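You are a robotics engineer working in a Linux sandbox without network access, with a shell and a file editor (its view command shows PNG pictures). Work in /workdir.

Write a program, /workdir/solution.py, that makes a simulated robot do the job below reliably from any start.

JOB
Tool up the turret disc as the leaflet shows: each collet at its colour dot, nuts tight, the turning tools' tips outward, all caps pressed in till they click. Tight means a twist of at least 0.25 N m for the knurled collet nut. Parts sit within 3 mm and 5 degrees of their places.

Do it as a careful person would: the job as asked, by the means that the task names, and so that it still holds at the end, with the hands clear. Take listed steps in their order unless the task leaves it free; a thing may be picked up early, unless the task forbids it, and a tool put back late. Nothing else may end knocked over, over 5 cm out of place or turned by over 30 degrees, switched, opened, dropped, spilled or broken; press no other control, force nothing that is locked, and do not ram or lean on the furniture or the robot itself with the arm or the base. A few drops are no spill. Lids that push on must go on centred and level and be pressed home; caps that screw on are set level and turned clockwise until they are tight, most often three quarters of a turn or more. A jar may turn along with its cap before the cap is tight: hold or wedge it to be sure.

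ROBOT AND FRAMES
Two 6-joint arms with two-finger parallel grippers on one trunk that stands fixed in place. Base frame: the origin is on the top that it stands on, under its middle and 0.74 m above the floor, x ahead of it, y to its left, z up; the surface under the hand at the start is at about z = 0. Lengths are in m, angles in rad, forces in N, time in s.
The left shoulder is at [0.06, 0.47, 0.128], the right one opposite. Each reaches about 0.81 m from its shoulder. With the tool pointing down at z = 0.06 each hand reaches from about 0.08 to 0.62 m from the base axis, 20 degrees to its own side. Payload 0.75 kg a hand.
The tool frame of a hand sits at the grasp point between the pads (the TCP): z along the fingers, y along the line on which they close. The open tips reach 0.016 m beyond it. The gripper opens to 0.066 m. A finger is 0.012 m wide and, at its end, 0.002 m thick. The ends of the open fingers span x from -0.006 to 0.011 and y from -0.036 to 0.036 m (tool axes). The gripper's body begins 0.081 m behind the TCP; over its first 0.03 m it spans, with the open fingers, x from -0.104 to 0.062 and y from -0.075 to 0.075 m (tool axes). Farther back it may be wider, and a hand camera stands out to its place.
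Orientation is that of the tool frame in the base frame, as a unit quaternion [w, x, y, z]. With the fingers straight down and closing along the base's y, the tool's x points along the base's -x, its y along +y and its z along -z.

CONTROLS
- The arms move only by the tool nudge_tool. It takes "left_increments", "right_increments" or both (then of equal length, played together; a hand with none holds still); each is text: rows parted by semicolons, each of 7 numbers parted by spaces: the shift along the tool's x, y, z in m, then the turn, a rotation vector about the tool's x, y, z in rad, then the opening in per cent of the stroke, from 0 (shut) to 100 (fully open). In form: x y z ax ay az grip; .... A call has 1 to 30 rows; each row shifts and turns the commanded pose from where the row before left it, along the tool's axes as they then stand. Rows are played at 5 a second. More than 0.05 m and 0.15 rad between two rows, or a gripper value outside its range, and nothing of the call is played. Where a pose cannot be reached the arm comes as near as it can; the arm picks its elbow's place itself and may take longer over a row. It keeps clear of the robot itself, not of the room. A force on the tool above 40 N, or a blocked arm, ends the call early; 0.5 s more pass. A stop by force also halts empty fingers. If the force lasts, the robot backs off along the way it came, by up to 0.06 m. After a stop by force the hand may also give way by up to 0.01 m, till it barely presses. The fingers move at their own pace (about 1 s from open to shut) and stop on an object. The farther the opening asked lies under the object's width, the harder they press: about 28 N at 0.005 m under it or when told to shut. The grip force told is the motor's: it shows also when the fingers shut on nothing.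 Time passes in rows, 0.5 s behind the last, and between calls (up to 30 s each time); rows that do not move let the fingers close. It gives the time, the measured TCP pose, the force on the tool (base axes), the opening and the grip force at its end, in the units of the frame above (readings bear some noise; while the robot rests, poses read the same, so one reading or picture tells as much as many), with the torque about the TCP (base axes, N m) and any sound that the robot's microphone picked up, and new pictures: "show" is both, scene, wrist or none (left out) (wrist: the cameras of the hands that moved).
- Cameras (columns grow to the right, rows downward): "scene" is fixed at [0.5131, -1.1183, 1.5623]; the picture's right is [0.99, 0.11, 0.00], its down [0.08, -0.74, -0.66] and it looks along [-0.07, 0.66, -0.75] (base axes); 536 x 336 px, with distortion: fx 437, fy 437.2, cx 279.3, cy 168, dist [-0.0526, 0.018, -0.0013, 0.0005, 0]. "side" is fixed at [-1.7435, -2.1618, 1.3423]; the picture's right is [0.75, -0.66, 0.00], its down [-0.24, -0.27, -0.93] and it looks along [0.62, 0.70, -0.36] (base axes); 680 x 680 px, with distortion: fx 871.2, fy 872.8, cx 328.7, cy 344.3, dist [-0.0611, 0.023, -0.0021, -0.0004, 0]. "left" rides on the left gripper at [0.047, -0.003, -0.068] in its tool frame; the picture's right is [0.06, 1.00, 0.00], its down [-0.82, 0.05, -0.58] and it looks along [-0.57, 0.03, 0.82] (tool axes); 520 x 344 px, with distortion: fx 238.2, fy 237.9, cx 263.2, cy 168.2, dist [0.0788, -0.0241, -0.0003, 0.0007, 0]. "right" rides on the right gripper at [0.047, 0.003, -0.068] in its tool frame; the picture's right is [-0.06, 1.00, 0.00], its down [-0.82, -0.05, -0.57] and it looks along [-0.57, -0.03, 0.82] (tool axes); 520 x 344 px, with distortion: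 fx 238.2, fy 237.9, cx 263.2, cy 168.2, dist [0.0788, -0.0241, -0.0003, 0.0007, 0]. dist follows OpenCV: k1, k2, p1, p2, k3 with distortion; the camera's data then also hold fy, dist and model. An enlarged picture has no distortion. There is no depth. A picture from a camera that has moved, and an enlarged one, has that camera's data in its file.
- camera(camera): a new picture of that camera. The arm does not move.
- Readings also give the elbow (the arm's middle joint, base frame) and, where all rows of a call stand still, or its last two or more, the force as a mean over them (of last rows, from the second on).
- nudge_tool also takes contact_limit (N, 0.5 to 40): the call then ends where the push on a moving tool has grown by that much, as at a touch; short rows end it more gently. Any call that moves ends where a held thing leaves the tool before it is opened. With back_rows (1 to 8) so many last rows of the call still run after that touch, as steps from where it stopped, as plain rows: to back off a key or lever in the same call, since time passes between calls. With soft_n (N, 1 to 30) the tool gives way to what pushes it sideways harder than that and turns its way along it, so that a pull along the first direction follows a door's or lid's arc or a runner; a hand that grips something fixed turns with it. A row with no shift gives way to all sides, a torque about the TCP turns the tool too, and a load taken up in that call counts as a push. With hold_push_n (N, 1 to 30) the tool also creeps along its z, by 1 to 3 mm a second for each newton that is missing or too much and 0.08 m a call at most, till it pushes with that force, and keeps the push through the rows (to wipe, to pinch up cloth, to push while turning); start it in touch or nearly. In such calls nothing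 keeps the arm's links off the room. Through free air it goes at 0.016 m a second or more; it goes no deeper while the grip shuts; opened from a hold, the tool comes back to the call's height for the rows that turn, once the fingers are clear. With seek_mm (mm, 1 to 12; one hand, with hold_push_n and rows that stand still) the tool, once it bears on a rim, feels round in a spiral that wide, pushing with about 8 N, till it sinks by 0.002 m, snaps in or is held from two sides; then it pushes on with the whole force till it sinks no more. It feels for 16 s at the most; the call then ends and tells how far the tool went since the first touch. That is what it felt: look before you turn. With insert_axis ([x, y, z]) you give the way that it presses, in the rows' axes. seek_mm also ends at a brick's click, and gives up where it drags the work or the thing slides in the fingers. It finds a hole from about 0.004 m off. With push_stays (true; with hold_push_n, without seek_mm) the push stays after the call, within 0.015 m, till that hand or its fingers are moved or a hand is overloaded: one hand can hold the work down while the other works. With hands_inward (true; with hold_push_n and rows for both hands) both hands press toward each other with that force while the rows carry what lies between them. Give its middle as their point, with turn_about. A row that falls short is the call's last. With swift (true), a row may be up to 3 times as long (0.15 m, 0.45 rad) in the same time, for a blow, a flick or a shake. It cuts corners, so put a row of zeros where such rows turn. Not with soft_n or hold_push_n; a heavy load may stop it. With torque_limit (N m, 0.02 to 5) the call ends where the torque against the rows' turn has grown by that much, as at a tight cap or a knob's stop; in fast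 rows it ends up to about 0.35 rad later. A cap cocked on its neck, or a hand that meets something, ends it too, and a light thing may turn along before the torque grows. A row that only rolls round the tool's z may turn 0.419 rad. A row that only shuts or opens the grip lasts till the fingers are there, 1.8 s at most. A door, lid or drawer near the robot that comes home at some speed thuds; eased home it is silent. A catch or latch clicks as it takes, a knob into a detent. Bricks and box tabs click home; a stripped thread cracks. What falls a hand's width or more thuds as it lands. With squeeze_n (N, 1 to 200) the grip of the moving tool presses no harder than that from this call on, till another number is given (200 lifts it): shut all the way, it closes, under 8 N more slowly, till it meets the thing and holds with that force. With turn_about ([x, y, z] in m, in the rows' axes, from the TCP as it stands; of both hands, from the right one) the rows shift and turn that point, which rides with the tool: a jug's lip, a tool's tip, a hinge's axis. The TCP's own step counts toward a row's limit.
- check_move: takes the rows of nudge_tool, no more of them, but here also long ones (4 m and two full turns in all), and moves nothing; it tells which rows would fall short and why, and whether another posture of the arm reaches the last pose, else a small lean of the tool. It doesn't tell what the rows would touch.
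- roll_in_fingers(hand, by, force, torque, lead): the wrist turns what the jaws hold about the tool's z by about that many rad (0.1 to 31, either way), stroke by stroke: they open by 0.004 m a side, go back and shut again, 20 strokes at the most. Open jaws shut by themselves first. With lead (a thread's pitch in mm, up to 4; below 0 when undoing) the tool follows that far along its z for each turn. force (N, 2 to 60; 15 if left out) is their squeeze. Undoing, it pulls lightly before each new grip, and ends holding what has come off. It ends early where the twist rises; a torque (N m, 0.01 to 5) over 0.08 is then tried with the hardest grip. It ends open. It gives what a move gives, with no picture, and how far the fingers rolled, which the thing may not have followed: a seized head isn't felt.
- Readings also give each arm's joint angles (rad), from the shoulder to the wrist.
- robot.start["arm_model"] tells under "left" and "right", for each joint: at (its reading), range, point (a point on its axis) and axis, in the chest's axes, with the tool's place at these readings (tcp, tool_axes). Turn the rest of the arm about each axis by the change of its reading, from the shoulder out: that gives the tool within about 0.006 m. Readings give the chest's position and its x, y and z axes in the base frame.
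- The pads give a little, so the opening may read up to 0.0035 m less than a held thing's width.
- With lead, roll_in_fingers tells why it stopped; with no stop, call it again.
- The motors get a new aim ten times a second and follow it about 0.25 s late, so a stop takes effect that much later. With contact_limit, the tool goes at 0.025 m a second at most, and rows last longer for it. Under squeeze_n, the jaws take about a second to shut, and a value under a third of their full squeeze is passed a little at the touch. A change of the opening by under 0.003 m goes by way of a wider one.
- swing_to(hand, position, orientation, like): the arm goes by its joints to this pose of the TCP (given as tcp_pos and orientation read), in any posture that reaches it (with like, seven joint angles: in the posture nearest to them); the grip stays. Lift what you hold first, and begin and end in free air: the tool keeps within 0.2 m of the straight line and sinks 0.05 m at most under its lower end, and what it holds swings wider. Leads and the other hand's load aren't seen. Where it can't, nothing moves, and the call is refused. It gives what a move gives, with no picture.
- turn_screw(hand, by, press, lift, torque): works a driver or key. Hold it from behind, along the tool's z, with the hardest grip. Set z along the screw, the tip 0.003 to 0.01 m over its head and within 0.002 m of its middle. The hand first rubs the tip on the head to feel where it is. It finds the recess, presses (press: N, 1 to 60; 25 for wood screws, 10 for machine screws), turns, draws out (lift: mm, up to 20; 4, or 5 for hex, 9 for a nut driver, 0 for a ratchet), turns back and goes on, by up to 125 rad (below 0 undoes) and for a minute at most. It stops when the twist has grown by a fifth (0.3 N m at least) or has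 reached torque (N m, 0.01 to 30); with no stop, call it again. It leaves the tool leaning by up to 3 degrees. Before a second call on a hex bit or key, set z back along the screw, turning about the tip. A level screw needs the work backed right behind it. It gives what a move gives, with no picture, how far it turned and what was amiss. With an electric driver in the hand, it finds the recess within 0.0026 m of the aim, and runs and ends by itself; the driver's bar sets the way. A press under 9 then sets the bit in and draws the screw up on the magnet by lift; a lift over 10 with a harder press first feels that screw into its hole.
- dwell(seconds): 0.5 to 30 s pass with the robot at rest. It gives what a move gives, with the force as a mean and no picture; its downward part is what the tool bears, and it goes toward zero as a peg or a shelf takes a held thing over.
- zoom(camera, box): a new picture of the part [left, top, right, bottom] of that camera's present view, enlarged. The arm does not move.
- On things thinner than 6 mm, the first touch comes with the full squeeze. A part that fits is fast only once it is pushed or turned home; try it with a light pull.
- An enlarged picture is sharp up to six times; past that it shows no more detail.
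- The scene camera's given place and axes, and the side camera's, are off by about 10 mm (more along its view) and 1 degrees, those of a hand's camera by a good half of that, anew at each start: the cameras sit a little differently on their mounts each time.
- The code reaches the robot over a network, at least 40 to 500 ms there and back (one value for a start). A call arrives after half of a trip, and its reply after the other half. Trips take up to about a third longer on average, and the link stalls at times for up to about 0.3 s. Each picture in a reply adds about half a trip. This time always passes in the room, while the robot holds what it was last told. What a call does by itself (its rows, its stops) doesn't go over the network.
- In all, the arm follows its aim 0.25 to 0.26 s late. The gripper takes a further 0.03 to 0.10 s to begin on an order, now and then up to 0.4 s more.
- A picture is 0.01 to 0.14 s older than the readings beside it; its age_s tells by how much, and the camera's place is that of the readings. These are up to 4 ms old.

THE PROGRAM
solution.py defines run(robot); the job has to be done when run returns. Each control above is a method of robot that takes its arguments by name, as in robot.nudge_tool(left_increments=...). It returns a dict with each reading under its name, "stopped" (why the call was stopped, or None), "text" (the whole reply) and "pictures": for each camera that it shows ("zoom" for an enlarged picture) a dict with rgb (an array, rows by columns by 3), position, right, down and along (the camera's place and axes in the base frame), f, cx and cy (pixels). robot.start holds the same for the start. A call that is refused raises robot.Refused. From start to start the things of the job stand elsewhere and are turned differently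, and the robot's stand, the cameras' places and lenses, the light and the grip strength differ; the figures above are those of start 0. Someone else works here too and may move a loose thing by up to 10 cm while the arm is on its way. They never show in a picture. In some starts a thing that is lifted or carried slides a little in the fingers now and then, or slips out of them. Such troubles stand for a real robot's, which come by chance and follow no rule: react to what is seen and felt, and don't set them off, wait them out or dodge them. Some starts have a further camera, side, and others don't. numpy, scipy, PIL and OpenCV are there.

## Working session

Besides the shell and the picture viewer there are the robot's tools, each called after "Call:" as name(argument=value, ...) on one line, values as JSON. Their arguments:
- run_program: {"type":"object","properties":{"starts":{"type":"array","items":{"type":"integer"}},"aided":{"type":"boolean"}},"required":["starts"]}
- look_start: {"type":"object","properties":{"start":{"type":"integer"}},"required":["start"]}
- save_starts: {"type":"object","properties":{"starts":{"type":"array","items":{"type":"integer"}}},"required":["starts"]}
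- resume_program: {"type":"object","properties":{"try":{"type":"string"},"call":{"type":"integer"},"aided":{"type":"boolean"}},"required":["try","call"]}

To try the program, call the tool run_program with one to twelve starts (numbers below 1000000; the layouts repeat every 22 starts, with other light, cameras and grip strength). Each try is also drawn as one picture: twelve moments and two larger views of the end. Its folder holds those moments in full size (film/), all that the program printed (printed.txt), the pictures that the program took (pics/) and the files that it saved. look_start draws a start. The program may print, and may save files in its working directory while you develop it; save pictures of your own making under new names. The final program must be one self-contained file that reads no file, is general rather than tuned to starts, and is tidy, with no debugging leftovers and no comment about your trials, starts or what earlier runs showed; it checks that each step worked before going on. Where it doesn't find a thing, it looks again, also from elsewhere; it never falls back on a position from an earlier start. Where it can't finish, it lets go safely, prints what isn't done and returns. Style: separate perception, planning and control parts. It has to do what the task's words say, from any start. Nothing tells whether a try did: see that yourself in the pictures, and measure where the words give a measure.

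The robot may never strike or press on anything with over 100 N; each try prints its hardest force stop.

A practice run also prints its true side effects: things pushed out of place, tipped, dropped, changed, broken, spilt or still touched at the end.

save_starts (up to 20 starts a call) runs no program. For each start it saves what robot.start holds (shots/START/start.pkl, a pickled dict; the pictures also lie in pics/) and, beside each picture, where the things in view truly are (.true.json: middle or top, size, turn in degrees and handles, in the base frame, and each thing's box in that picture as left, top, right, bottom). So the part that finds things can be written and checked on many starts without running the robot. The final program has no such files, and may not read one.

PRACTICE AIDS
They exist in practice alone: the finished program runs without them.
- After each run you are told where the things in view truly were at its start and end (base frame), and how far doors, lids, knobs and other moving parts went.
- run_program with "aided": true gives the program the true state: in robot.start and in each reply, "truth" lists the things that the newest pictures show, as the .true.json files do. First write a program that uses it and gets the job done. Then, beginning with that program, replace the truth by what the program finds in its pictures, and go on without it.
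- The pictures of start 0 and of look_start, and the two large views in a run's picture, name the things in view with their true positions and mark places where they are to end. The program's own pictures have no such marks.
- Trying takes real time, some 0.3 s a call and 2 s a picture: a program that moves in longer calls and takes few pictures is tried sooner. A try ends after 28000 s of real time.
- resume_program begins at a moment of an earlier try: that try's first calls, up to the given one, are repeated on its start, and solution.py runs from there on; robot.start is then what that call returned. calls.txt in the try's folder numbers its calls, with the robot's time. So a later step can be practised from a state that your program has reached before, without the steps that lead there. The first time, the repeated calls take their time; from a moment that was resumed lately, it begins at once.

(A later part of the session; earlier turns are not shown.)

```bash
cd /workdir; cat src/p_arm.py src/q_scout.py
```

```text
# =============================================================================
# Control: one arm
# =============================================================================

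class Trouble(Exception):
    """A step did not go as it should; spot is where things may no longer be as they were seen."""

    def __init__(self, message, spot=None):
        super().__init__(message)
        self.spot = spot


class GiveUp(Exception):
    """The job cannot be finished."""


def rows_through(poses):
    """Steps along the tool's own axes that lead through the poses, none of them too long for a row."""
    steps = []
    for a, b in zip(poses, poses[1:]):
        whole = untwist(inverse(a) @ b)
        count = math.ceil(max(np.linalg.norm(whole[:3]) / 0.048, np.linalg.norm(whole[3:]) / 0.145, 1))
        steps += [untwist(inverse(blend(a, b, k / count)) @ blend(a, b, (k + 1) / count)) for k in range(count)]
    return steps


class Link:
    """The robot, and its latest reply."""

    def __init__(self, robot):
        self.robot = robot
        self.reply = robot.start
        self.snaps = 0

    def call(self, control, **arguments):
        try:
            reply = getattr(self.robot, control)(**arguments)
        except self.robot.Refused as refusal:
            raise Trouble(f"{control} was refused: {refusal}") from refusal
        self.reply = {**self.reply, **reply}
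        self.snaps += "snap" in str(reply.get("heard"))
        return reply


class Arm:
    # How far each joint trails its command before friction lets it move.
    PLAY = np.array([2.4, 12, 9, 2.2, 3.8, 2.4]) * 1e-3
    STROKE = 66.0

    def __init__(self, link, side):
        self.link, self.side = link, side
        self.chain = Chain(link.reply, side)
        self.command = self.joints   # the joint angles that the motors aim at, less the arm's sag
        self.opening = self.STROKE
        self.lens = HandView(link.reply["pictures"][side], self.chain, link.reply)
        self.held = None    # the thing in the fingers
        self.grasp = None   # how it was meant to be held
        self.grip = None    # its pose in the tool's frame

    @property
    def reading(self):
        return self.chain.read_tool(self.link.reply)

    @property
    def joints(self):
        return self.chain.joints_for(self.reading)

    @property
    def tool(self):
        """Where the tool truly is."""
        return self.chain.true_tool(self.reading, self.joints)

    @property
    def idle_command(self):
        """The command, as far as the joints' play accounts for it."""
        return self.joints + np.clip(self.command - self.joints, -self.PLAY, self.PLAY)

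    @property
    def push(self):
        """How much farther than that the command lies beyond the tool."""
        return (self.chain.links(self.command)[2] - self.chain.links(self.idle_command)[2])[:3, 3]

    @property
    def gap(self):
        return self.link.reply[self.side + "_finger_gap"] / MM

    @property
    def force(self):
        return np.array(self.link.reply[self.side + "_wrist_force"])

    @property
    def torque(self):
        return np.array(self.link.reply[self.side + "_wrist_torque"])

    def moving_bodies(self):
        hand = (hand_shape(round(self.gap)), np.eye(4))
        return [hand, (self.held.shape, self.grip)] if self.held else [hand]

    def send(self, steps, **options):
        """Play steps of the tool, each along its own axes; returns the last reply."""
        opening = min(100.0, 100 * self.opening / self.STROKE)
        rows = [" ".join(f"{value:.6f}" for value in (*step, opening)) for step in steps]
        for first in range(0, len(rows), 30):
            last = first + 30 >= len(rows)
            arguments = {**options, "show": options.get("show", "none") if last else "none"}
            reply = self.link.call("nudge_tool", **{self.side + "_increments": ";".join(rows[first:first + 30])}, **arguments)
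            if reply["stopped"]:
                self.command = self.joints
                break
        if self.held:
            self.held.frame = self.tool @ self.grip
            if self.gap < self.grasp.width - 6 or "left the tool" in (reply["stopped"] or ""):
                thing, self.held = self.held, None
                thing.frame = shift(z=-thing.frame[2, 3]) @ thing.frame
                raise Trouble(f"the {thing.kind.name} slipped from the {self.side} hand", thing.middle)
        return reply

    def rest(self, rows=1, **options):
        return self.send([np.zeros(6)] * rows, **options)

    def set_opening(self, opening, **options):
        self.opening = opening
        return self.rest(**options)

    def move(self, waypoints, straight=False, speed=0.2, near=False, **options):
        """Go through true tool poses, by straight lines or by the joints, allowing for the joints' play.

        What the arm falls short by is put down to its sag, unless it is near things that it may touch.
        """
        chain = self.chain
        before, lead, steps = self.joints, self.idle_command - self.joints, []
        for waypoint in waypoints:
            goal = chain.joints_for(chain.reading_for(waypoint))
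            way = np.sign(goal - before) * (np.abs(goal - before) > 0.12 * self.PLAY)
            needed = np.clip(0.4 * np.abs(goal - before), 0.3 * self.PLAY, self.PLAY)
            lead = np.where(way != 0, way * np.maximum(way * lead, needed), lead)
            steps += self.steps_between(self.command, before + lead, goal + lead, straight, speed)
            if waypoint is not waypoints[-1]:
                steps.append(np.zeros(6))
            before, self.command = goal, goal + lead
        reply = self.send(steps, **options)
        if not near:
            self.command = self.idle_command
        return reply

    def steps_between(self, command, a, b, straight, speed):
        """Rows that take the command, which is now near the joint angles a, from there to b."""
        start, end = self.chain.links(a)[2], self.chain.links(b)[2]
        turning = max(0.55 * np.abs(b - a).max(), np.linalg.norm(rotvec(start[:3, :3].T @ end[:3, :3])))
        count = max(1, math.ceil(turning / 0.089), math.ceil(np.linalg.norm((end - start)[:3, 3]) / speed * 5))
        times = np.linspace(0, 1, count + 1)[1:]
        shares = times - 0.6 * np.sin(2 * math.pi * times) / (2 * math.pi)
        poses = [blend(start, end, share) if straight else self.chain.links(a + (b - a) * share)[2] for share in shares]
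        return rows_through([self.chain.links(command)[2]] + poses)

    def steer(self, motion):
        """Move the command by a motion given in the base frame; returns whether nothing stopped the arm."""
        command = self.chain.links(self.command)[2]
        self.command = self.chain.joints_for(motion @ command)
        return not self.send(rows_through([command, motion @ command]))["stopped"]

    def nudge(self, offset):
        return self.steer(shift(*offset))

    def relax(self):
        """Take off whatever push the arm exerts."""
        if np.linalg.norm(self.push) > 1.5 * MM:
            self.nudge(-self.push)

    def glide(self, target, way, point=(0, 0, 0), step=0.012, give=5 * MM, guided=False):
        """Go along a line till a point that rides with the tool is level with its place in the target pose.

        Each step also mends the point's error across the line, unless the tool is left to whatever guides it.
        Returns False, with the push taken off, where something holds the tool back by more than give.
        """
        error = apply(target, point) - apply(self.tool, point)
        for _ in range(math.ceil(error @ way / step) + 8):
            short = error @ way
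            if short < 0.5 * MM:
                break
            free = self.nudge((error - way * short) * (not guided) + way * min(step, short + 0.5 * MM))
            error = apply(target, point) - apply(self.tool, point)
            if not free or self.push @ way > give:
                self.relax()
                break
        return error @ way < 2.5 * MM

    def view(self):
        reply = self.link.call("camera", camera=self.side)
        return HandView(reply["pictures"][self.side], self.chain, self.link.reply)

    def zoom(self, points, most=6.0):
        """An enlarged view that holds the points."""
        pixels = self.lens.project(apply(inverse(self.tool @ self.chain.true_mount()), points))
        reply = self.link.call("zoom", camera=self.side, box=self.lens.box_round(pixels, most))
        return HandView(reply["pictures"]["zoom"], self.chain, self.link.reply)


class Crew:
    """Both arms, moving among the things of the world and keeping out of each other's way."""

    def __init__(self, robot):
        self.link = Link(robot)
        self.arms = [Arm(self.link, side) for side in ("left", "right")]
        self.world = World([arm.chain for arm in self.arms])
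        self.lowest = VANTAGE_HEIGHT - 0.035   # travel stays this high till the table's things are known

    def other(self, arm):
        return self.arms[1 - self.arms.index(arm)]

    def arm_for(self, hold):
        return next(arm for arm in self.arms if arm.chain is hold.chain)

    def travel(self, arm, goal):
        """Move an arm to a pose, round the things and the other hand."""
        other = self.other(arm)
        bodies = self.world.bodies(arm.held) + [(hand_shape(round(other.gap)), other.tool)]
        path = plan_path(arm.chain, Obstacles(bodies), arm.moving_bodies(), arm.tool, goal, self.lowest)
        if path is None:
            raise Trouble(f"the {arm.side} arm has no clear way")
        reply = arm.move(path)
        if reply["stopped"]:
            raise Trouble(f"the {arm.side} arm was stopped on its way: {reply['stopped']}", arm.tool[:3, 3])

    def park(self, arm):
        if np.linalg.norm(arm.tool[:3, 3] - vantage(arm.chain, 0.2)[:3, 3]) > 0.03:
            self.travel(arm, vantage(arm.chain, 0.2))

    def go(self, arm, goal):
        """Move an arm to a pose, with the other one out of the way."""
        other = self.other(arm)
        if (other.tool[1, 3] - goal[1, 3]) * np.sign(other.chain.shoulder[1]) < 0.4 or abs(other.tool[1, 3]) < 0.3:
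            self.park(other)
        self.travel(arm, goal)
# =============================================================================
# Control: looking about
# =============================================================================

class Scout:
    """Takes the hands' cameras round the table and keeps the world up to date."""

    def __init__(self, crew):
        self.crew, self.world = crew, crew.world
        self.eyes = []       # where the present search has looked from
        self.overview = []   # the wide views that the survey starts from

    def tour(self, arm, places, stops, *apart_from):
        """Bring an arm to one good viewpoint after another; yields its lookout at each."""
        lookout = Lookout(arm.lens, places, self.world.bodies(*apart_from), self.eyes)
        for _ in range(stops):
            tool = lookout.next(arm.tool)
            if tool is None:
                return
            self.crew.go(arm, tool)
            if arm.opening < arm.STROKE:
                arm.set_opening(arm.STROKE)
            yield lookout

    def share(self, spots):
        """For each empty hand, the spots that lie nearer to it than to another."""
        arms = [arm for arm in self.crew.arms if not arm.held]
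        nearest = np.argmin([np.linalg.norm(spots - arm.chain.shoulder, axis=1) for arm in arms], axis=0)
        return [(arm, nearest == i) for i, arm in enumerate(arms) if (nearest == i).any()]

    def sweep(self, stops, near=None, within=None):
        """Wide views that cover the table as far as the arms reach, or a part of it."""
        spots = self.world.grid[::8, ::8][self.world.on_table[::8, ::8]]
        spots = spots[np.linalg.norm(spots - near * (1, 1, 0), axis=1) < within] if near is not None else spots
        spots = spots + UP * (self.world.ground(spots) + 0.02)[:, None]
        views = []
        for arm, mine in self.share(spots):
            mine &= np.linalg.norm(spots - arm.chain.shoulder, axis=1) < 0.7
            if mine.any():
                for lookout in self.tour(arm, spots[mine, None], stops):
                    views.append(arm.view())
                    if lookout.wanted.max() < 0.15:
                        break
        return views

    def close_ups(self, spots, radius=0.045, *apart_from):
        """Enlarged views of each spot, from two sides at least."""
        spots, views = np.array(spots), []
        for arm, mine in self.share(spots):
            places = np.array([ring_round(spot, radius) for spot in spots[mine]])
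            counts = np.zeros(len(places))
            for lookout in self.tour(arm, places, 2 + len(places), *apart_from):
                due = (lookout.seen > 0.2 * lookout.seen.max()) & (counts < 2)
                while due.any():
                    views.append(arm.zoom(places[np.argmax(due * lookout.seen)], 3.5))
                    shown = views[-1].shows(views[-1].pixels(places.reshape(-1, 3))).reshape(len(places), -1).all(axis=1)
                    shown[np.argmax(due * lookout.seen)] = True
                    counts += shown & due
                    due &= ~shown
                lookout.wanted = (counts < 2) / (1 + 0.5 * counts)
        return views

    def calibrate(self):
        """Sweep the table, and learn the arms' errors from the disc; returns the views."""
        survey = Survey(self.world, [arm.chain for arm in self.crew.arms])
        for arm in self.crew.arms:
            arm.move([shift(z=VANTAGE_HEIGHT - arm.tool[2, 3]) @ arm.tool], straight=True)
        views = self.sweep(12)
        for arm in self.crew.arms:
            survey.learn_camera([view for view in views if view.chain is arm.chain])
        survey.find_disc(views)
        for arm in self.crew.arms if survey.disc else ():
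            arm.lens.relocate()
            views += [arm.view() for _ in self.tour(arm, [ring_round(survey.disc.frame[:3, 3] + UP * 0.02, 0.06)], 6)]
        if not survey.find_disc(views):
            self.eyes += [view.frame[:3, 3] for view in views]
            raise Trouble("the disc was not seen by both hands")
        survey.refine(views)
        return views

    def survey(self):
        """Find everything that the job needs, and what stands in its way."""
        if not self.overview:
            self.overview = self.calibrate()
            self.world.find_table(self.overview)
        self.take_stock(self.overview)
        self.hunt(PARTS, 1)
        self.overview = []
        return True

    def missing(self, kinds):
        return list((Counter(kinds) - Counter(thing.kind for thing in self.world.things)).elements())

    def hunt(self, kinds, rounds):
        """Search the whole table, from new viewpoints each round, while one of these things is lacking."""
        for _ in range(rounds):
            if self.missing(kinds):
                self.take_stock(self.sweep(14))

    def look_again(self, spot):
        """Forget the loose things round a spot, and find them anew."""
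        held = [arm.held for arm in self.crew.arms]
        stale = [thing for thing in self.world.things if thing.kind in (*PARTS, PLATE, RACK) and not thing.fitted
                 and thing not in held and np.linalg.norm((thing.middle - spot)[:2]) < 0.11 + thing.shape.radius]
        stale += [thing for thing in self.world.things if self.world.rack_round(thing.frame) in stale and thing not in held]
        views = self.sweep(6, spot, 0.22)
        self.world.things = [thing for thing in self.world.things if thing not in stale]
        self.take_stock(views, spot, 0.35)

    def take_stock(self, views, near=None, within=None):
        """Find whatever the world lacks, starting from these wide views."""
        for kind in self.missing([LEAFLET, PLATE, RACK]):
            if not Search(self.world, views).find([kind])[0]:
                views += self.sweep(8)
                Search(self.world, views).find([kind])
        self.crew.lowest = TRAVEL_HEIGHT
        for rack in self.world.all_of(RACK):
            if self.missing(RACKED) and (near is None or np.linalg.norm(rack.middle - near) < within):
                close = self.close_ups(apply(rack.frame, [(0, y, 0.015) for y in (-0.07, 0, 0.07)]), 0.055)
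                Search(self.world, close).find_racked(self.missing(RACKED), rack)
                views += close
        if self.missing(PARTS):
            views += self.find(self.missing(PARTS), views, near, within)
        self.eyes = self.eyes + [view.frame[:3, 3] for view in views] if self.missing(PARTS) else []

    def find(self, kinds, views, near=None, within=None):
        """Search wide views for things, and enter those that close-ups bear out; returns the close-ups."""
        sighted, doubtful = Search(self.world, views).find(kinds, near, within)
        spots = [thing.middle for thing in sighted]
        for _, kind, frame in doubtful:
            spot = apply(frame, kind.shape.middle)
            if len(spots) < len(kinds) + 1 and all(np.linalg.norm(spot - other) > 0.03 for other in spots):
                spots.append(spot)
        close = self.close_ups(spots, 0.045, *sighted) if spots else []
        self.world.things = [thing for thing in self.world.things if thing not in sighted]
        if close:
            Search(self.world, close).find(kinds, near, within)
        return close
```

```bash
cd /workdir; cat src/r_handling.py src/s_fitter.py src/t_job.py
```

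```text
# =============================================================================
# Control: taking, passing on and letting go
# =============================================================================

class Handler:
    PRESENT = 0.33

    def __init__(self, crew):
        self.crew, self.world = crew, crew.world

    def pick(self, thing, hold):
        """Take a thing from where it rests and lift it clear, unless it turns out to need another grasp."""
        arm = self.crew.arm_for(hold)
        thing.frame, arm.opening = hold.frame, hold.opening
        self.crew.go(arm, hold.tool @ shift(z=-BACK_OFF))
        self.confirm(arm, thing)
        if np.abs(apply(thing.frame, thing.shape.corners) - apply(hold.frame, thing.shape.corners)).max() > 7 * MM:
            return
        obstacles = Obstacles(self.world.bodies(thing))
        rise = next((z for z in (0.04, 0.06) if obstacles.clearance(thing.shape, shift(z=z) @ thing.frame) > 4 * MM), 0.08)
        self.grab(arm, thing, hold.grasp)
        self.take_up(arm, thing, hold.grasp)
        if not arm.glide(shift(z=rise) @ arm.tool, UP, step=0.014, give=0.02):
            raise Trouble(f"the {thing.kind.name} does not come up")

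    def confirm(self, arm, thing):
        view = arm.zoom(apply(thing.frame, thing.shape.middle + 1.3 * (thing.shape.corners - thing.shape.middle)), 4)
        score, frame = sight_resting(self.world, view, thing)
        if score < self.PRESENT:
            raise Trouble(f"the {thing.kind.name} is not where it was seen", thing.middle)
        thing.frame = frame

    def grab(self, arm, thing, grasp):
        """Bring the open fingers round a thing and shut them."""
        self.reach(arm, thing, thing.frame @ grasp.frame)
        self.shut(arm, thing, grasp.width)

    @staticmethod
    def reach(arm, thing, tool):
        arm.move([tool @ shift(z=-0.026)], straight=True, speed=0.1)
        if not arm.glide(tool @ shift(z=-MM), tool[:3, 2], PAD[:3, 3], step=6 * MM, give=7 * MM):
            raise Trouble(f"something keeps the {arm.side} hand from the {thing.kind.name}", thing.middle)

    @staticmethod
    def shut(arm, thing, width):
        arm.set_opening(0)
        if not -4 < arm.gap - width < 2:
            raise Trouble(f"the fingers shut to {arm.gap:.0f} mm on the {thing.kind.name}", thing.middle)

    @staticmethod
    def take_up(arm, thing, grasp):
        arm.held, arm.grasp = thing, grasp._replace(held=True)
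        arm.grip = between_fingers(inverse(arm.tool) @ thing.frame, grasp)

    def check_grip(self, arm):
        """Look how the held part sits in the fingers."""
        thing = arm.held
        view = arm.zoom(apply(thing.frame, thing.shape.corners), 4)
        fit = sight_held(view, arm.tool, thing.shape, between_fingers(arm.grip, arm.grasp))
        arm.grip, thing.frame = inverse(arm.tool) @ fit.frame, fit.frame

    @staticmethod
    def let_go(arm, opening, back_off=True):
        """Open the fingers and draw the hand back."""
        arm.held = None
        arm.set_opening(opening)
        if back_off:
            tool = arm.tool
            arm.glide(tool @ shift(z=-0.03), -tool[:3, 2], step=0.016, give=0.02)
            arm.move([tool @ shift(z=-BACK_OFF)], straight=True, speed=0.12)

    def draw_clear(self, arm):
        """Take a hand that is among the things, or at the other hand, out the way it came."""
        other = self.crew.other(arm)
        bodies = self.world.bodies(arm.held) + ([] if arm.held else [(hand_shape(round(other.gap)), other.tool)])
        cramped = Obstacles(bodies).clearance_along(arm.moving_bodies(), [arm.tool]) < 0.015
        if arm.held and cramped:
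            arm.glide(shift(z=0.04) @ arm.tool, UP, give=0.03)
        elif not arm.held and (cramped or arm.opening == 0):
            self.let_go(arm, arm.opening or min(arm.STROKE, arm.gap + 12), cramped)

    def set_down(self, hold):
        """Put the held part on the table."""
        arm = self.crew.arm_for(hold)
        self.crew.go(arm, raised(arm.chain, shift(z=0.02) @ hold.frame @ inverse(arm.grip), RUN_UP))
        self.check_grip(arm)
        tool, thing = hold.frame @ inverse(arm.grip), arm.held
        arm.move([shift(z=0.02) @ tool], straight=True, speed=0.07)
        arm.glide(shift(z=4 * MM) @ tool, -UP, step=6 * MM)
        arm.glide(shift(z=-4 * MM) @ tool, -UP, step=4 * MM, give=4 * MM, guided=True)
        arm.relax()
        if arm.tool[2, 3] > tool[2, 3] + 5 * MM:
            raise Trouble(f"something lies where the {thing.kind.name} was to be put down", thing.middle)
        thing.frame = shift(*(thing.frame - hold.frame)[:2, 3]) @ hold.frame
        self.let_go(arm, hold.opening)

    def hand_over(self, giving, taking):
        """Pass the held part to the other hand."""
        giver, taker = self.crew.arm_for(giving), self.crew.arm_for(taking)
        thing = giver.held
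        self.crew.go(giver, giving.tool)
        self.check_grip(giver)
        taker.opening = taking.opening
        self.crew.travel(taker, thing.frame @ taking.grasp.frame @ shift(z=-BACK_OFF))
        view = taker.zoom(apply(thing.frame, thing.shape.corners), 4)
        thing.frame = sight_offered(view, thing, giver.moving_bodies()[0][0], giver.tool).frame
        self.grab(taker, thing, taking.grasp)
        self.take_up(taker, thing, taking.grasp)
        self.let_go(giver, giving.opening)
        self.crew.park(giver)
# =============================================================================
# Control: seating the parts
# =============================================================================

class Fitter:
    """Does one step's work at the disc."""

    # Where each attempt aims, in millimetres off the seat as it is seen: along the fingers' width, and their stroke.
    PROBES = [(0.3, 0), (0.3, 0), (0.3, 0), (1.5, 0), (-1.1, 0), (0.3, 1.3), (0.3, -1.3), (2.6, 0), (-2.3, 0)]
    GENTLE = 8
    CAP_PUSH = 28
    FLUSH = 2.5
    TIGHT = 0.33
    SEEN, LIKELY, SURE = 0.3, 0.27, 0.38

    def __init__(self, crew, scout, handler, step):
        self.crew, self.world, self.scout, self.handler, self.step = crew, crew.world, scout, handler, step
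        self.disc = self.world.all_of(DISC)[0]
        self.place = self.disc.frame @ step.place

    def fitted(self, kind):
        """The thing of a kind that is already fitted at this step's station, or None."""
        return next((thing for thing in self.world.all_of(kind)
                     if thing.fitted and np.linalg.norm((thing.frame - self.place)[:2, 3]) < 0.01), None)

    def sight_seat(self, arm):
        """The small motion from where the seat is held to be to where this hand sees it."""
        error = sight_fixed(self.world, arm.view(), self.disc, self.disc.frame).frame @ inverse(self.disc.frame)
        if self.step.seat is not DISC:
            seat = self.fitted(self.step.seat)
            view = arm.zoom(apply(seat.frame, seat.shape.corners[seat.shape.corners[:, 2] > 0.02]), 4)
            fit = sight_fixed(self.world, view, seat, error @ seat.frame)
            if fit.support > self.SEEN:
                error = fit.frame @ inverse(seat.frame)
        return error

    def above(self, arm, target, height):
        """The tool's pose with the held part that many millimetres over the target."""
        return shift(z=height * MM) @ target @ inverse(arm.grip)

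    def insert(self, hold):
        """Put the held part in its seat, unless it has moved so in the fingers that its way must be planned anew."""
        arm, step = self.crew.arm_for(hold), self.step
        thing, planned, hover = arm.held, arm.grip, step.entry + step.over + HOVER
        self.place = shift(z=(self.place - hold.frame)[2, 3]) @ hold.frame
        self.crew.go(arm, raised(arm.chain, self.above(arm, self.place, hover), RUN_UP))
        snaps = self.crew.link.snaps
        for probe in self.PROBES:
            self.handler.check_grip(arm)
            if np.abs(apply(arm.grip, thing.shape.corners) - apply(planned, thing.shape.corners)).max() > 7 * MM:
                return
            arm.move([self.above(arm, self.place, hover)], straight=True, speed=0.07)
            if self.lower(arm, probe) or self.crew.link.snaps > snaps:
                break
            arm.relax()
            arm.glide(self.above(arm, self.place, hover - 14), UP, step=0.014, give=0.02)
            arm.move([raised(arm.chain, self.above(arm, self.place, hover), RUN_UP)], straight=True, speed=0.1)
        else:
            raise Trouble(f"the {thing.kind.name} does not go in")
        if step.kind in CAPS:
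            self.press(arm, snaps)
        arm.relax()
        reached = (thing.frame - self.place)[2, 3] / MM
        thing.frame = self.place
        self.handler.let_go(arm, hold.opening)
        if step.kind in CAPS:
            self.snap_in(arm, thing, snaps)
        elif self.inspect(arm, thing, step.proud, reached) > step.proud + self.FLUSH:
            raise Trouble(f"the {thing.kind.name} has not gone all the way in")
        thing.frame, thing.fitted = self.place, True

    def lower(self, arm, probe):
        """Let the held part down into its seat, aiming off by the probe; whether it went in."""
        step, foot, across = self.step, arm.grip[:3, 3], arm.tool[:3, 1]
        target = shift(*(probe[0] * np.cross(across, UP) + probe[1] * across) * MM) @ self.sight_seat(arm) @ self.place
        if step.over and not arm.glide(self.above(arm, target, step.entry + 14), -UP, foot, 7 * MM):
            return False
        arm.glide(self.above(arm, target, step.entry + 2), -UP, foot, 4 * MM)
        return np.linalg.norm((arm.held.frame - target)[:2, 3]) < 1.8 * MM and self.sink(arm, target)

    def sink(self, arm, target):
        """Go down till the held part is home, resists, or is pushed aside; whether it is well inside its seat."""
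        step, limit = self.step, np.clip(arm.force[2], 0, 8) + self.GENTLE
        for count in range(16):
            offset = (arm.held.frame - target)[:3, 3] / MM
            height, astray = offset[2], np.linalg.norm(offset[:2]) > 3
            if height < step.proud + 1 or astray or arm.force[2] > limit or arm.push[2] < -6 * MM:
                break
            stride = min(4 if height > step.entry - 4 else 8, height - step.proud + 1)
            if not arm.nudge(-np.r_[offset[:2] * (count == 0), stride] * MM):
                return False
        return not astray and height < (step.entry - 2.5 if step.kind in CAPS else 0.6 * step.entry)

    def press(self, arm, snaps):
        """Push straight down, harder and harder, until there is a click."""
        for _ in range(9):
            if self.crew.link.snaps > snaps or arm.force[2] > self.CAP_PUSH or not arm.nudge(-UP * 5 * MM):
                break

    def snap_in(self, arm, thing, snaps):
        """Press on a cap with shut fingers until it has clicked."""
        for _ in range(3):
            if self.crew.link.snaps > snaps:
                return
            start, axes = arm.tool, arm.tool[:3, :3]
            self.inspect(arm, thing, self.step.proud, self.step.entry)
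            self.crew.go(arm, start)
            tips = finger_shape(0).corners @ axes.T
            lowest = tips[tips[:, 2] < tips[:, 2].min() + 2 * MM].mean(axis=0)
            tool = pose(apply(thing.frame, (0, 0, thing.shape.bounds[1, 2])) - lowest, axes)
            arm.set_opening(0)
            arm.move([shift(z=0.02) @ tool], straight=True, speed=0.1)
            arm.glide(tool, -UP, step=5 * MM)
            self.press(arm, snaps)
            arm.glide(shift(z=0.03) @ tool, UP, step=0.016, give=0.02)
            arm.opening = arm.STROKE
            arm.move([tool @ shift(z=-BACK_OFF)], straight=True, speed=0.1)
        if self.crew.link.snaps == snaps:
            raise Trouble(f"the {thing.kind.name} does not click in")

    def inspect(self, arm, thing, expected, highest):
        """Look that the part stands on its seat's axis; returns how many millimetres it is above its place."""
        guesses = [shift(z=height * MM) @ self.place for height in (expected, *np.arange(0, highest + 3, 4))]
        floor = -np.inf if self.step.over else self.place[2, 3] + self.step.entry * MM
        view = arm.zoom(np.vstack([apply(frame, thing.shape.corners * (1.3, 1.3, 1)) for frame in guesses]), 4)
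        score, frame = sight_seated(self.world, [view], thing, guesses, floor)
        if score < self.SURE or abs(self.height_of(frame) - expected) > self.FLUSH:
            views = self.scout.close_ups([apply(self.place, thing.shape.middle)], 0.045, thing)
            score, frame = max((score, frame), sight_seated(self.world, views, thing, guesses, floor), key=lambda seen: seen[0])
        if score < self.LIKELY:
            thing.fitted = False
            raise Trouble(f"the {thing.kind.name} is not in its seat", thing.middle)
        thing.frame = frame
        return self.height_of(frame)

    def height_of(self, frame):
        middle = self.step.kind.shape.middle
        return (apply(frame, middle) - apply(self.place, middle))[2] / MM

    def tighten(self, nut):
        """Screw a nut down, stroke by stroke, until it is tight."""
        chain, tools = plan_stroke([arm.chain for arm in self.crew.arms], Obstacles(self.world.bodies(nut)), self.place)
        if chain is None:
            raise Trouble("no hand gets at the nut")
        arm = next(arm for arm in self.crew.arms if arm.chain is chain)
        self.crew.go(arm, tools[0] @ shift(z=-BACK_OFF))
        height = np.clip(self.inspect(arm, nut, self.step.proud, self.step.proud), 0, self.step.proud)
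        arm.opening = NUT_OPENING
        self.crew.go(arm, shift(z=height * MM) @ tools[0] @ shift(z=-BACK_OFF))
        self.handler.reach(arm, nut, shift(z=height * MM) @ tools[0])
        turns, friction = (len(tools) - 1) * STROKE_STEP / (2 * math.pi), [0.1]
        for _ in range(math.ceil(5.5 / turns)):
            self.handler.shut(arm, nut, NUT.bands[0].width)
            height = max(0.0, height - NUT_LEAD * turns)
            stroke = stroke_from(arm.tool, shift(z=(height - 2) * MM) @ tools)
            resists = arm.move(stroke, straight=True, near=True, torque_limit=0.3)["stopped"]
            friction += [] if resists else [arm.torque[2]]
            arm.set_opening(NUT_OPENING)
            arm.move(stroke_from(arm.tool, shift(z=height * MM) @ tools[::-1]), straight=True)
            if resists and self.wrench(arm, nut, np.median(friction)):
                break
        else:
            raise Trouble("the nut does not come tight")
        arm.relax()
        self.handler.let_go(arm, NUT_OPENING)
        if self.inspect(arm, nut, 0, self.step.proud) > self.FLUSH:
            raise Trouble("the nut binds before it is down")
        nut.frame = self.place

    def wrench(self, arm, nut, friction):
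        """Twist the nut on by small steps; whether it holds against the twist that makes it tight."""
        self.handler.shut(arm, nut, NUT.bands[0].width)
        axis, most = shift(*apply(arm.tool, PAD[:3, 3])), 0.0
        for _ in range(12):
            arm.steer(axis @ turn(UP, -0.04) @ inverse(axis))
            most = max(most, arm.torque[2] - friction)
            if most > self.TIGHT + 0.07:
                break
        return most > self.TIGHT
# =============================================================================
# The job
# =============================================================================

class Job:
    ATTEMPTS = 16

    def __init__(self, crew):
        self.crew, self.world = crew, crew.world
        self.chains = [arm.chain for arm in crew.arms]
        self.scout, self.handler = Scout(crew), Handler(crew)
        self.to_do = list(STEPS)
        self.holds = []   # what the hands are trying just now

    def router(self, step, thing):
        return Router(self.world, self.chains, step, thing, self.world.all_of(DISC)[0].frame @ step.place)

    @staticmethod
    def source(arm):
        return InHand(arm.chain, arm.held.kind, arm.grasp._replace(frame=inverse(arm.grip)))

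    def loose(self, kind):
        return [thing for thing in self.world.all_of(kind) if not thing.fitted]

    def fetch(self, step):
        """Pick up the part that can best be brought to the step's seat."""
        if not self.loose(step.kind):
            self.scout.hunt([step.kind] * (len(self.world.all_of(step.kind)) + 1), 4)
        routers = [self.router(step, thing) for thing in self.loose(step.kind)]
        if not routers:
            raise GiveUp(f"no {step.kind.name} was found")
        route, router = min(((router.direct(router.picks), router) for router in routers), key=lambda pair: pair[0].cost)
        for other in routers:
            better = other.indirect(other.picks, route)
            if better is not route:
                route, router = better, other
        if route.cost == np.inf:
            route, router = min(((router.aside(router.picks), router) for router in routers), key=lambda pair: pair[0].cost)
        if route.cost == np.inf:
            raise Trouble(f"no hand can get at the {step.kind.name}", router.thing.middle)
        self.holds = [route.start]
        self.handler.pick(router.thing, route.start)

    def carry_on(self, fitter, arm):
        """Take the held part one leg further."""
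        router = self.router(fitter.step, arm.held)
        sources = [self.source(arm)]
        route = router.indirect(sources, router.direct(sources))
        if route.cost == np.inf:
            route = router.aside(sources)
        if route.cost == np.inf:
            route = router.anyhow(*sources)
        self.holds = [hold for hold in (route.end, route.taker) if hold.chain]
        if route.way == "seat":
            fitter.insert(route.end)
        elif route.way == "table":
            self.handler.set_down(route.end)
        elif route.way == "air":
            self.handler.hand_over(route.end, route.taker)
        else:
            raise Trouble(f"there is no way on for the {arm.held.kind.name}")

    def advance(self, step):
        """Do the next piece of a step's work; returns whether the step is done."""
        fitter = Fitter(self.crew, self.scout, self.handler, step)
        thing, arm = fitter.fitted(step.kind), next((arm for arm in self.crew.arms if arm.held), None)
        self.holds = []
        if thing and step.kind is NUT:
            fitter.tighten(thing)
        elif arm:
            self.carry_on(fitter, arm)
        elif not thing:
            self.fetch(step)
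        return thing is not None

    def recover(self, trouble):
        """Draw the hands clear, and look again where things may have changed."""
        self.world.setbacks += [hold.tool for hold in self.holds]
        self.holds = []
        for arm in sorted(self.crew.arms, key=lambda arm: arm.held is not None):
            self.handler.draw_clear(arm)
        if trouble.spot is not None:
            self.scout.look_again(trouble.spot)

    def persist(self, what, attempt):
        """Repeat an attempt, recovering from what goes wrong, until it says that it is done."""
        self.world.setbacks, pending = [], None
        for _ in range(self.ATTEMPTS):
            try:
                if pending:
                    self.recover(pending)
                pending = None
                if attempt():
                    return
            except Trouble as trouble:
                print(f"{what}: {trouble}")
                pending = trouble
        raise GiveUp(f"too much went wrong with {what}")

    def work(self):
        self.persist("the survey", self.scout.survey)
        while self.to_do:
            self.persist(self.to_do[0], lambda: self.advance(self.to_do[0]))
            del self.to_do[0]

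    def withdraw(self):
        """Put down whatever is held, and take the hands clear."""
        for arm in sorted(self.crew.arms, key=lambda arm: arm.held is None):
            self.handler.draw_clear(arm)
            if arm.held:
                router, source = self.router(self.to_do[0], arm.held), self.source(arm)
                route = cheapest([router.aside([source]), router.anyhow(source)])
                if route.cost == np.inf:
                    raise Trouble(f"there is no safe place for the {arm.held.kind.name}")
                self.handler.set_down(route.end)
            self.crew.park(arm)
        return True


def run(robot):
    job = Job(Crew(robot))
    try:
        job.work()
    except (GiveUp, ArithmeticError, LookupError, ValueError) as reason:
        print(f"Stopped: {reason}")
    try:
        job.persist("clearing the hands", job.withdraw)
    except GiveUp as reason:
        print(f"Stopped: {reason}")
    print("Not done: " + "; ".join(map(str, job.to_do)) if job.to_do else "The disc is tooled up.")
```

```bash
cd /workdir; cat tmp/devlog.py tmp/e15.py tmp/rv.py tmp/show.py tmp/t44.py tmp/t15.py tmp/ed.py
```

```text
import pickle, time, traceback, base64, zlib, os
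np.set_printoptions(precision=1, suppress=True, linewidth=200)
LOG=[]; CALLS=[0]; STATES={}; START={}
KINDS={k.name:k for k in [DISC,PLATE,RACK,LEAFLET,MAST,ARM_BASE,*PARTS]}
_call=Link.call
def _logged(self, control, **a):
    r=_call(self, control, **a); CALLS[0]+=1
    LOG.append((CALLS[0],control,a,{k:v for k,v in r.items() if k!='pictures'},{k:{n:x for n,x in p.items() if n!='rgb'} for k,p in r.get('pictures',{}).items()}))
    return r
Link.call=_logged
FITS=[]
def checkpoint(crew,tag=''):
    th=crew.world.things
    STATES[CALLS[0]]=dict(tag=tag,things=[(t.kind.name,{k:(th.index(v) if isinstance(v,Thing) else v) for k,v in vars(t).items() if k not in('kind','shape')}) for t in th],on_table=crew.world.on_table.copy(),
       arms=[dict(errors=a.chain.errors.copy(),gains=a.chain.camera_gains,lead=a.command.copy(),opening=a.opening,held=th.index(a.held) if a.held else None,grip=a.grip,grasp=a.grasp and tuple(a.grasp._replace(family=()))) for a in crew.arms],reply={k:v for k,v in crew.link.reply.items() if k!='pictures'})
def savelog(name='log.pkl'): open('dev.txt','w').write('\n'.join(DEV)+'\n'); pickle.dump(dict(start=START,log=LOG,states=STATES,fits=FITS),open(name,'wb'))
class _Start:
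    def __init__(s,start): s.start=start
def make_crew(robot):
    if 'RESUME' not in globals():
        START.update(robot.start); START['pictures']={k:dict(p,rgb=np.zeros_like(p['rgb'])) for k,p in robot.start['pictures'].items() if k in('left','right')}
        return Crew(robot),False
    start,n,S=pickle.loads(zlib.decompress(base64.b64decode(RESUME))); START.update(start); CALLS[0]=n
    crew=Crew(_Start(start)); crew.link.robot=robot; crew.link.reply={**start,**S['reply'],**robot.start}; crew.lowest=TRAVEL_HEIGHT
    crew.world.things=th=[Thing(KINDS[n],d['frame']) for n,d in S['things']]; crew.world.on_table=S['on_table']
    for t,(n,d) in zip(th,S['things']):
        vars(t).update(d)
    for a,d in zip(crew.arms,S['arms']):
        a.chain.errors=d['errors']; a.chain.camera_gains=d['gains']; a.chain.calibrated=True; a.lens.relocate(); a.command=d['lead']; a.opening=d['opening']; a.grip=d['grip']; a.grasp=d.get('grasp') and Grasp(*d['grasp']); a.held=None if d['held'] is None else th[d['held']]
    return crew,True
def note(view,things,tag):
    im=view.rgb[:,:,::-1].copy()
    for k,(shape,F) in enumerate(things):
        _,px,_,_=outline_in(view,shape,inverse(view.frame)@F)
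        for u,v in px: cv2.circle(im,(int(round(u)),int(round(v))),0,[(0,0,255),(0,255,255),(255,0,255)][k%3],-1)
    cv2.imwrite('n%04d_%s.png'%(CALLS[0],tag),im)
def said(r): return ' / '.join(l for l in r['text'].split('\n') if not l.startswith(('left_','right_','chest','t:','left joints','right joints')))

def mm(v): return np.round(np.asarray(v)/MM,1)
def tw(T): v=untwist(T); return np.r_[v[:3]/MM,v[3:]/DEG].round(1)
DEV=[]
def say(*a):
    DEV.append(' '.join(map(str,('[%d]'%CALLS[0],*a))))
def desc(h):
    if h.chain is None: return '-'
    G=h.grasp.frame; return '%s p%d h%.0f w%d c%.1f o%d'%(h.chain.side[0],angle_between(G[:3,2],-UP)/DEG*(1 if G[2,0]>=0 else -1),apply(G,(PAD_X,0,TIP_Z))[2]*1000,h.grasp.width,h.cost,h.opening)
def hook(owner,name):
    def deco(f):
        old=getattr(owner,name) if owner else globals()[name]
        new=lambda *a,**k: f(old,*a,**k)
        if owner: setattr(owner,name,staticmethod(new) if isinstance(vars(owner)[name],staticmethod) else new)
        else: globals()[name]=new
    return deco
@hook(None,'sight_resting')
def _(old,world,view,thing):
    sc,F=old(world,view,thing); note(view,[(thing.shape,F)],'pre'); FITS.append((CALLS[0],'pre',F,thing.kind.name)); say(' pre %.2f'%sc,mm(apply(F,thing.shape.middle)-thing.middle)); return sc,F
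@hook(None,'sight_held')
def _(old,view,tool,shape,grip,*a,**k):
    f=old(view,tool,shape,grip,*a,**k); g=inverse(tool)@f.frame; note(view,[(shape,f.frame)],'held')
    FITS.append((CALLS[0],'held',f.frame)); say(' held %.2f/%d'%(f.support,f.seen),mm(apply(g,shape.middle)-apply(grip,shape.middle)),rotvec(g[:3,:3]@grip[:3,:3].T)/DEG); return f
@hook(None,'sight_fixed')
def _(old,world,view,thing,frame):
    f=old(world,view,thing,frame); note(view,[(thing.shape,f.frame)]+[(t.shape,t.frame) for t in world.things if t.frame[2,3]>.06 and t.kind in PARTS and not t.fitted],'seat')
    say(' seat %s %.2f/%d'%(thing.kind.name,f.support,f.seen),mm(apply(f.frame,thing.shape.middle)-apply(frame,thing.shape.middle))); return f
@hook(None,'sight_offered')
def _(old,view,thing,*a):
    f=old(view,thing,*a); note(view,[(thing.shape,f.frame)],'offer'); say(' offer %.2f/%d'%(f.support,f.seen),mm(apply(f.frame,thing.shape.middle)-thing.middle)); return f
@hook(Handler,'pick')
def _(old,s,thing,hold): say('pick',thing.kind.name,mm(thing.middle),'up %.1f'%thing.frame[2,2],desc(hold)); return old(s,thing,hold)
@hook(Handler,'grab')
def _(old,s,arm,thing,grasp):
    old(s,arm,thing,grasp); say(' grabbed gap %.1f'%arm.gap,tw(inverse(thing.frame@grasp.frame)@arm.tool))
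@hook(Handler,'set_down')
def _(old,s,hold): checkpoint(s.crew,'set'); say('set down',mm(hold.frame[:3,3]),'up %.1f'%hold.frame[2,2],desc(hold)); return old(s,hold)
@hook(Handler,'hand_over')
def _(old,s,a,b): checkpoint(s.crew,'over'); say('hand over',mm(a.frame[:3,3]),desc(a),'|',desc(b)); return old(s,a,b)
@hook(Fitter,'insert')
def _(old,s,hold): checkpoint(s.crew,'ins'); say('insert',s.step,desc(hold)); return old(s,hold)
@hook(Fitter,'tighten')
def _(old,s,nut): checkpoint(s.crew,'screw'); return old(s,nut)
@hook(Job,'persist')
def _(old,s,what,attempt):
    checkpoint(s.crew,str(what)); say('==',what,'t=%.0f'%s.crew.link.reply['t'],'real %.0f'%(time.time()-BEGUN)); savelog(); return old(s,what,attempt)
class Abort(BaseException): pass
BUDGET=[2400,14]; TROUBLES=[]; BEGUN=time.time()
import signal
def _alarm(*a): raise Abort('no call for long')
signal.signal(signal.SIGALRM,_alarm); signal.alarm(200)
@hook(Job,'recover')
def _(old,s,trouble):
    TROUBLES.append(trouble); say('TROUBLE',trouble); checkpoint(s.crew,'trouble')
    if len(TROUBLES)>BUDGET[1]: raise Abort()
    return old(s,trouble)
@hook(Link,'call')
def _(old,s,control,**a):
    if len(LOG)>BUDGET[0] or time.time()-BEGUN>3600: raise Abort()
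    signal.alarm(200)
    r=old(s,control,**a)
    if r.get('heard') or r.get('stopped'): say('   ',r.get('heard') or '',(r.get('stopped') or '')[:70])
    return r
TRACE=[]
@hook(Arm,'send')
def _(old,s,*a,**k):
    r=old(s,*a,**k)
    if s.held: TRACE.append((s.held.frame.copy(),s.force[2]))
    return r
@hook(Fitter,'lower')
def _(old,s,arm,probe):
    del TRACE[:]; ok=old(s,arm,probe); T=s.error@s.place; ax=np.array([np.cross(arm.tool[:3,1],UP),arm.tool[:3,1],UP])
    rows=['%.1f,%.1f,%.0f'%tuple(ax@(F-T)[:3,3]/MM)+('(%.0fN)'%l if l>4 else '') for F,l in TRACE if (F-T)[2,3]<(s.step.entry+s.step.over+20)*MM]
    say(' lower',ok,probe,' '.join(rows)); return ok
@hook(Fitter,'sight_seat')
def _(old,s,arm): s.error=old(s,arm); return s.error
@hook(None,'sight_seated')
def _(old,world,views,thing,guesses,floor):
    sc,F=old(world,views,thing,guesses,floor); note(views[0],[(thing.shape,F)],'done'); FITS.append((CALLS[0],'done',F,thing.kind.name))
    say(' done %.2f'%sc,mm(apply(F,thing.shape.middle)-apply(guesses[1],thing.shape.middle)),'tilt %.1f'%(angle_between(F[:3,2],UP)/DEG)); return sc,F
@hook(Arm,'move')
def _(old,s,*a,**k):
    h=heading(s.tool); r=old(s,*a,**k)
    if 'torque_limit' in k: say('  stroke %.0f tz %.2f'%(wrap(heading(s.tool)-h)/DEG,s.torque[2]),s.force,'gap %.1f'%s.gap,mm(s.tool[:3,3]))
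    return r
@hook(Fitter,'wrench')
def _(old,s,arm,nut,friction):
    n=len(LOG); ok=old(s,arm,nut,friction); say('  wrench',ok,'friction %.2f'%friction,' '.join('%.2f'%c[3][arm.side+'_wrist_torque'][2] for c in LOG[n:])); return ok
_run=run
def run(robot):
    START.update(robot.start); START['pictures']={k:dict(p,rgb=np.zeros_like(p['rgb'])) for k,p in robot.start['pictures'].items() if k in('left','right')}
    try: _run(robot)
    except (Exception,Abort): traceback.print_exc()
    signal.alarm(0); savelog(); print('calls',CALLS[0],'troubles',len(TROUBLES),'real %.0f'%(time.time()-BEGUN))
exec(open('/workdir/tmp/dev.py').read())
KINDS={k.name:k for k in [DISC,PLATE,RACK,LEAFLET,MAST,ARM_BASE,*PARTS]}
class Run:
    def __init__(s,name):
        s.dir='/workdir/runs/'+name; s.D=D=pickle.load(open(s.dir+'/log.pkl','rb'))
        files=sorted((f for f in glob.glob(s.dir+'/pics/*.png') if int(os.path.basename(f).split('_')[0])>0),key=lambda f:int(os.path.basename(f).split('_')[0]))
        calls=[c for c in D['log'] if c[4]]; files=files[len(files)-len(calls):] if len(files)>len(calls) and D['log'][0][0]>1 else files
        s.files={c[0]:f for c,f in zip(calls,files)}; s.log={c[0]:c for c in D['log']}
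        s.chains={k:Chain(D['start'],k) for k in('left','right')}
        if D['states']:
            for c,d in zip(s.chains.values(),list(D['states'].values())[-1]['arms']): c.errors=d['errors']; c.camera_gains=d['gains']; c.calibrated=True
    def reply(s,n):
        r=dict(s.D['start'])
        for k in range(n-6,n+1):
            if k in s.log: r.update(s.log[k][3])
        return r
    def side(s,n): return s.log[n][2]['camera']
    def view(s,n):
        c=s.log[n]; p=dict(list(c[4].values())[0],rgb=cv2.imread(s.files[n])[:,:,::-1].copy())
        return HandView(p,s.chains[s.side(n)],s.reply(n))
    def tool(s,n,side=None):
        c=s.chains[side or s.side(n)]; r=c.read_tool(s.reply(n)); return c.true_tool(r,c.joints_for(r))
    def state(s,n): return s.D['states'][max(k for k in s.D['states'] if k<=n)]
    def world(s,n):
        S=s.state(n); W=World(s.chains.values()); W.things=[Thing(KINDS[k],d['frame']) for k,d in S['things']]; W.on_table=S['on_table']
        for t,(k,d) in zip(W.things,S['things']): vars(t).update(d)
        return W
    def notes(s,tag): return sorted(int(os.path.basename(f)[1:5]) for f in glob.glob(s.dir+'/n*_%s.png'%tag))
    def held(s,n):
        S=s.state(n); a=S['arms'][s.side(n)=='right']
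        return (KINDS[S['things'][a['held']][0]],a['grip'],a['grasp']) if a['held'] is not None else (None,None,None)
def big(view,items,scale=2,crop=None):
    im=(np.clip((view.rgb[:,:,::-1]/255.)**0.6,0,1)*255).astype(np.uint8)
    im=cv2.resize(im,None,fx=scale,fy=scale,interpolation=cv2.INTER_CUBIC)
    for k,(shape,F) in enumerate(items):
        for u,v in (outline_in(view,shape,inverse(view.frame)@F)[1]+.5)*scale-.5: cv2.circle(im,(int(round(u)),int(round(v))),1,[(0,0,255),(0,255,255),(255,0,255)][k%3],-1)
    return im
import sys,glob,cv2,numpy as np
run=sys.argv[1]; ims=[]
for n in sys.argv[3:]:
    f=glob.glob('/workdir/runs/%s/n%04d_*.png'%(run,int(n)))[0]
    im=(np.clip((cv2.imread(f)/255.)**0.7,0,1)*255).astype(np.uint8); im=cv2.resize(im,None,fx=1.25,fy=1.25,interpolation=cv2.INTER_CUBIC)
    cv2.putText(im,f.split('/')[-1][1:-4],(4,16),0,0.55,(0,255,255),2); ims.append(im)
nc=int(sys.argv[2]); h=max(i.shape[0] for i in ims); w=max(i.shape[1] for i in ims)
ims=[np.pad(i,((0,h-i.shape[0]),(0,w-i.shape[1]),(0,0))) for i in ims]
while len(ims)%nc: ims.append(np.zeros_like(ims[0]))
cv2.imwrite('/workdir/tmp/v.png',np.vstack([np.hstack(ims[i:i+nc]) for i in range(0,len(ims),nc)]))
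exec(open('/workdir/tmp/rv.py').read())
np.set_printoptions(precision=1,suppress=True,linewidth=200)
R=Run(sys.argv[1]); a,b=int(sys.argv[2]),int(sys.argv[3]); side=sys.argv[4] if len(sys.argv)>4 else 'left'; ch=R.chains[side]
prev=None; ref=R.tool(b,side)
for k in range(a,b+1):
    c=R.log[k]; r=R.reply(k); rows=c[2].get(side+'_increments',''); T=R.tool(k,side); q=ch.joints_for(ch.read_tool(r))
    M=np.eye(4)
    for x in rows.split(';') if rows else []:
        v=np.array(x.split(),float); M=M@pose(v[:3],rot(v[3:6]))
    if prev is not None:
        print(k,c[1][:5],'%2d'%len(rows.split(';')),'cmd',prev[0][:3,:3]@M[:3,3]*1000,prev[0][:3,:3]@rotvec(M[:3,:3])/DEG,'got',(T-prev[0])[:3,3]*1000,rotvec(T[:3,:3]@prev[0][:3,:3].T)/DEG,'dq',(q-prev[1])*1000,'pos',T[:3,3]*1000,'F',np.array(r[side+'_wrist_force']),c[3].get('stopped') or '')
    prev=T,q
print(q/DEG)
exec(open('/workdir/tmp/sv.py').read())
def desc(h):
    if h.chain is None: return '-'
    G=h.grasp.frame; return '%s p%d az%s h%.0f w%d c%.1f o%d'%(h.chain.side[0],h.grasp.family[2],h.grasp.family[1],apply(G,(PAD_X,0,TIP_Z))[2]*1000,h.grasp.width,h.cost,h.opening)
first=int(os.environ.get('FROM',0))
for st in map(int,sys.argv[1:]):
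    C,V,D=load(st); E=pickle.load(open('tmp/world%d.pkl'%st,'rb')); W=World(C.values()); del V
    for n,f in E['things'][3:]: W.add(KINDS[n],f)
    W.on_table=E.get('on_table',W.on_table)
    disc=W.all_of(DISC)[0].frame; rack=W.all_of(RACK)[0].frame
    if rack[1,0]>0.7 or abs(rack[1,0])<0.7 and rack[0,0]<0: rack=rack@turn(UP,np.pi)
    for row,holes in RACK_ROWS:
        for k,h in zip(row,holes[::-1]): W.add(k,rack@h@turn(UP,np.pi))
    print(st,disc[:2,3],'rack',rack[:2,3],round(heading(rack)/DEG)); T0=time.time()
    for n,step in enumerate(STEPS):
        c=[t for t in W.all_of(step.kind) if not t.fitted]
        if not c: continue
        th=c[0]
        if n>=first:
            t0=time.time()
            R=[Router(W,list(C.values()),step,t,disc@step.place) for t in c]
            rs=[r.direct(r.picks) for r in R]; k=int(np.argmin([r.cost for r in rs])); route=rs[k]; d=route.cost; t1=time.time()
            if d==np.inf: k=int(np.argmin([np.linalg.norm(t.middle-disc[:3,3]) for t in c]))
            route=R[k].indirect(R[k].picks,route); th=c[k]
            if route.cost>float(os.environ.get('MIN',0)): print('  %-32s d%.1f %s %.1f'%(str(step)[4:].replace('at station ',''),d,route.way,route.cost),desc(route.start),'|',desc(route.end),'|',desc(route.taker),'' if route.way!='table' else (route.end.frame[:2,3],round(route.end.frame[2,2],1)),'%.1f+%.1fs'%(t1-t0,time.time()-t1))
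        th.frame=disc@step.place; th.fitted=True
    print('  time %.0f'%(time.time()-T0))
def sub(path,*pairs):
    path='/workdir/src/'+path if '/' not in path else path
    s=open(path).read()
    for a,b in pairs:
        assert s.count(a)==1,(path,a,s.count(a))
        s=s.replace(a,b)
    open(path,'w').write(s)
```

```bash
cd /workdir; cp -r src tmp/src_ctx9; grep -n "==\|TROUBLE\|Trouble\|trouble" runs/035_start137/dev.txt | cut -c1-170 | head -80
```

```text
1:[0] == the survey t=0 real 0
2:[115] == the orange cap in the middle t=262 real 178
11:[150] == the blue cap at station 3 t=317 real 207
23:[209] == the blue cap at station 6 t=389 real 252
32:[246] == the blue cap at station 8 t=438 real 280
41:[278] == the collet holder at station 4 t=477 real 303
75:[408] TROUBLE the collet holder does not go in
78:[414] TROUBLE the left arm was stopped on its way: stopped in row 3 (left hand): the force on the tool passed its limit at 40 N (the readings are from after the stop);
80:[427] TROUBLE the left arm was stopped on its way: stopped in row 4 (left hand): the force on the tool passed its limit at 40 N (the readings are from after the stop);
86:[471] == the collet holder at station 2 t=703 real 460
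92:[489] TROUBLE the right arm was stopped on its way: stopped in row 4 (right hand): the force on the tool passed its limit at 40 N (the readings are from after the stop
94:[490] TROUBLE the right arm was stopped on its way: stopped in row 3 (right hand): the force on the tool passed its limit at 40 N (the readings are from after the stop
96:[491] TROUBLE the right arm was stopped on its way: stopped in row 4 (right hand): the force on the tool passed its limit at 40 N (the readings are from after the stop
98:[492] TROUBLE the right arm was stopped on its way: stopped in row 4 (right hand): the force on the tool passed its limit at 40 N (the readings are from after the stop
100:[493] TROUBLE the right arm was stopped on its way: stopped in row 3 (right hand): the force on the tool passed its limit at 40 N (the readings are from after the sto
102:[494] TROUBLE the right arm was stopped on its way: stopped in row 4 (right hand): the force on the tool passed its limit at 40 N (the readings are from after the sto
104:[495] TROUBLE the right arm was stopped on its way: stopped in row 4 (right hand): the force on the tool passed its limit at 40 N (the readings are from after the sto
122:[607] == the collet holder at station 7 t=879 real 574
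154:[783] TROUBLE the collet holder does not go in
160:[805] == the turning holder at station 5 t=1098 real 719
163:[807] TROUBLE the turning holder is not where it was seen
178:[884] == the turning holder at station 1 t=1208 real 786
194:[946] == the red collet at station 2 t=1295 real 846
204:[985] == the yellow collet at station 4 t=1339 real 876
214:[1022] == the green collet at station 7 t=1381 real 907
225:[1066] TROUBLE the green collet has not gone all the way in
230:[1078] TROUBLE the green collet slipped from the left hand
231:[1408] == clearing the hands t=2285 real 1393
```

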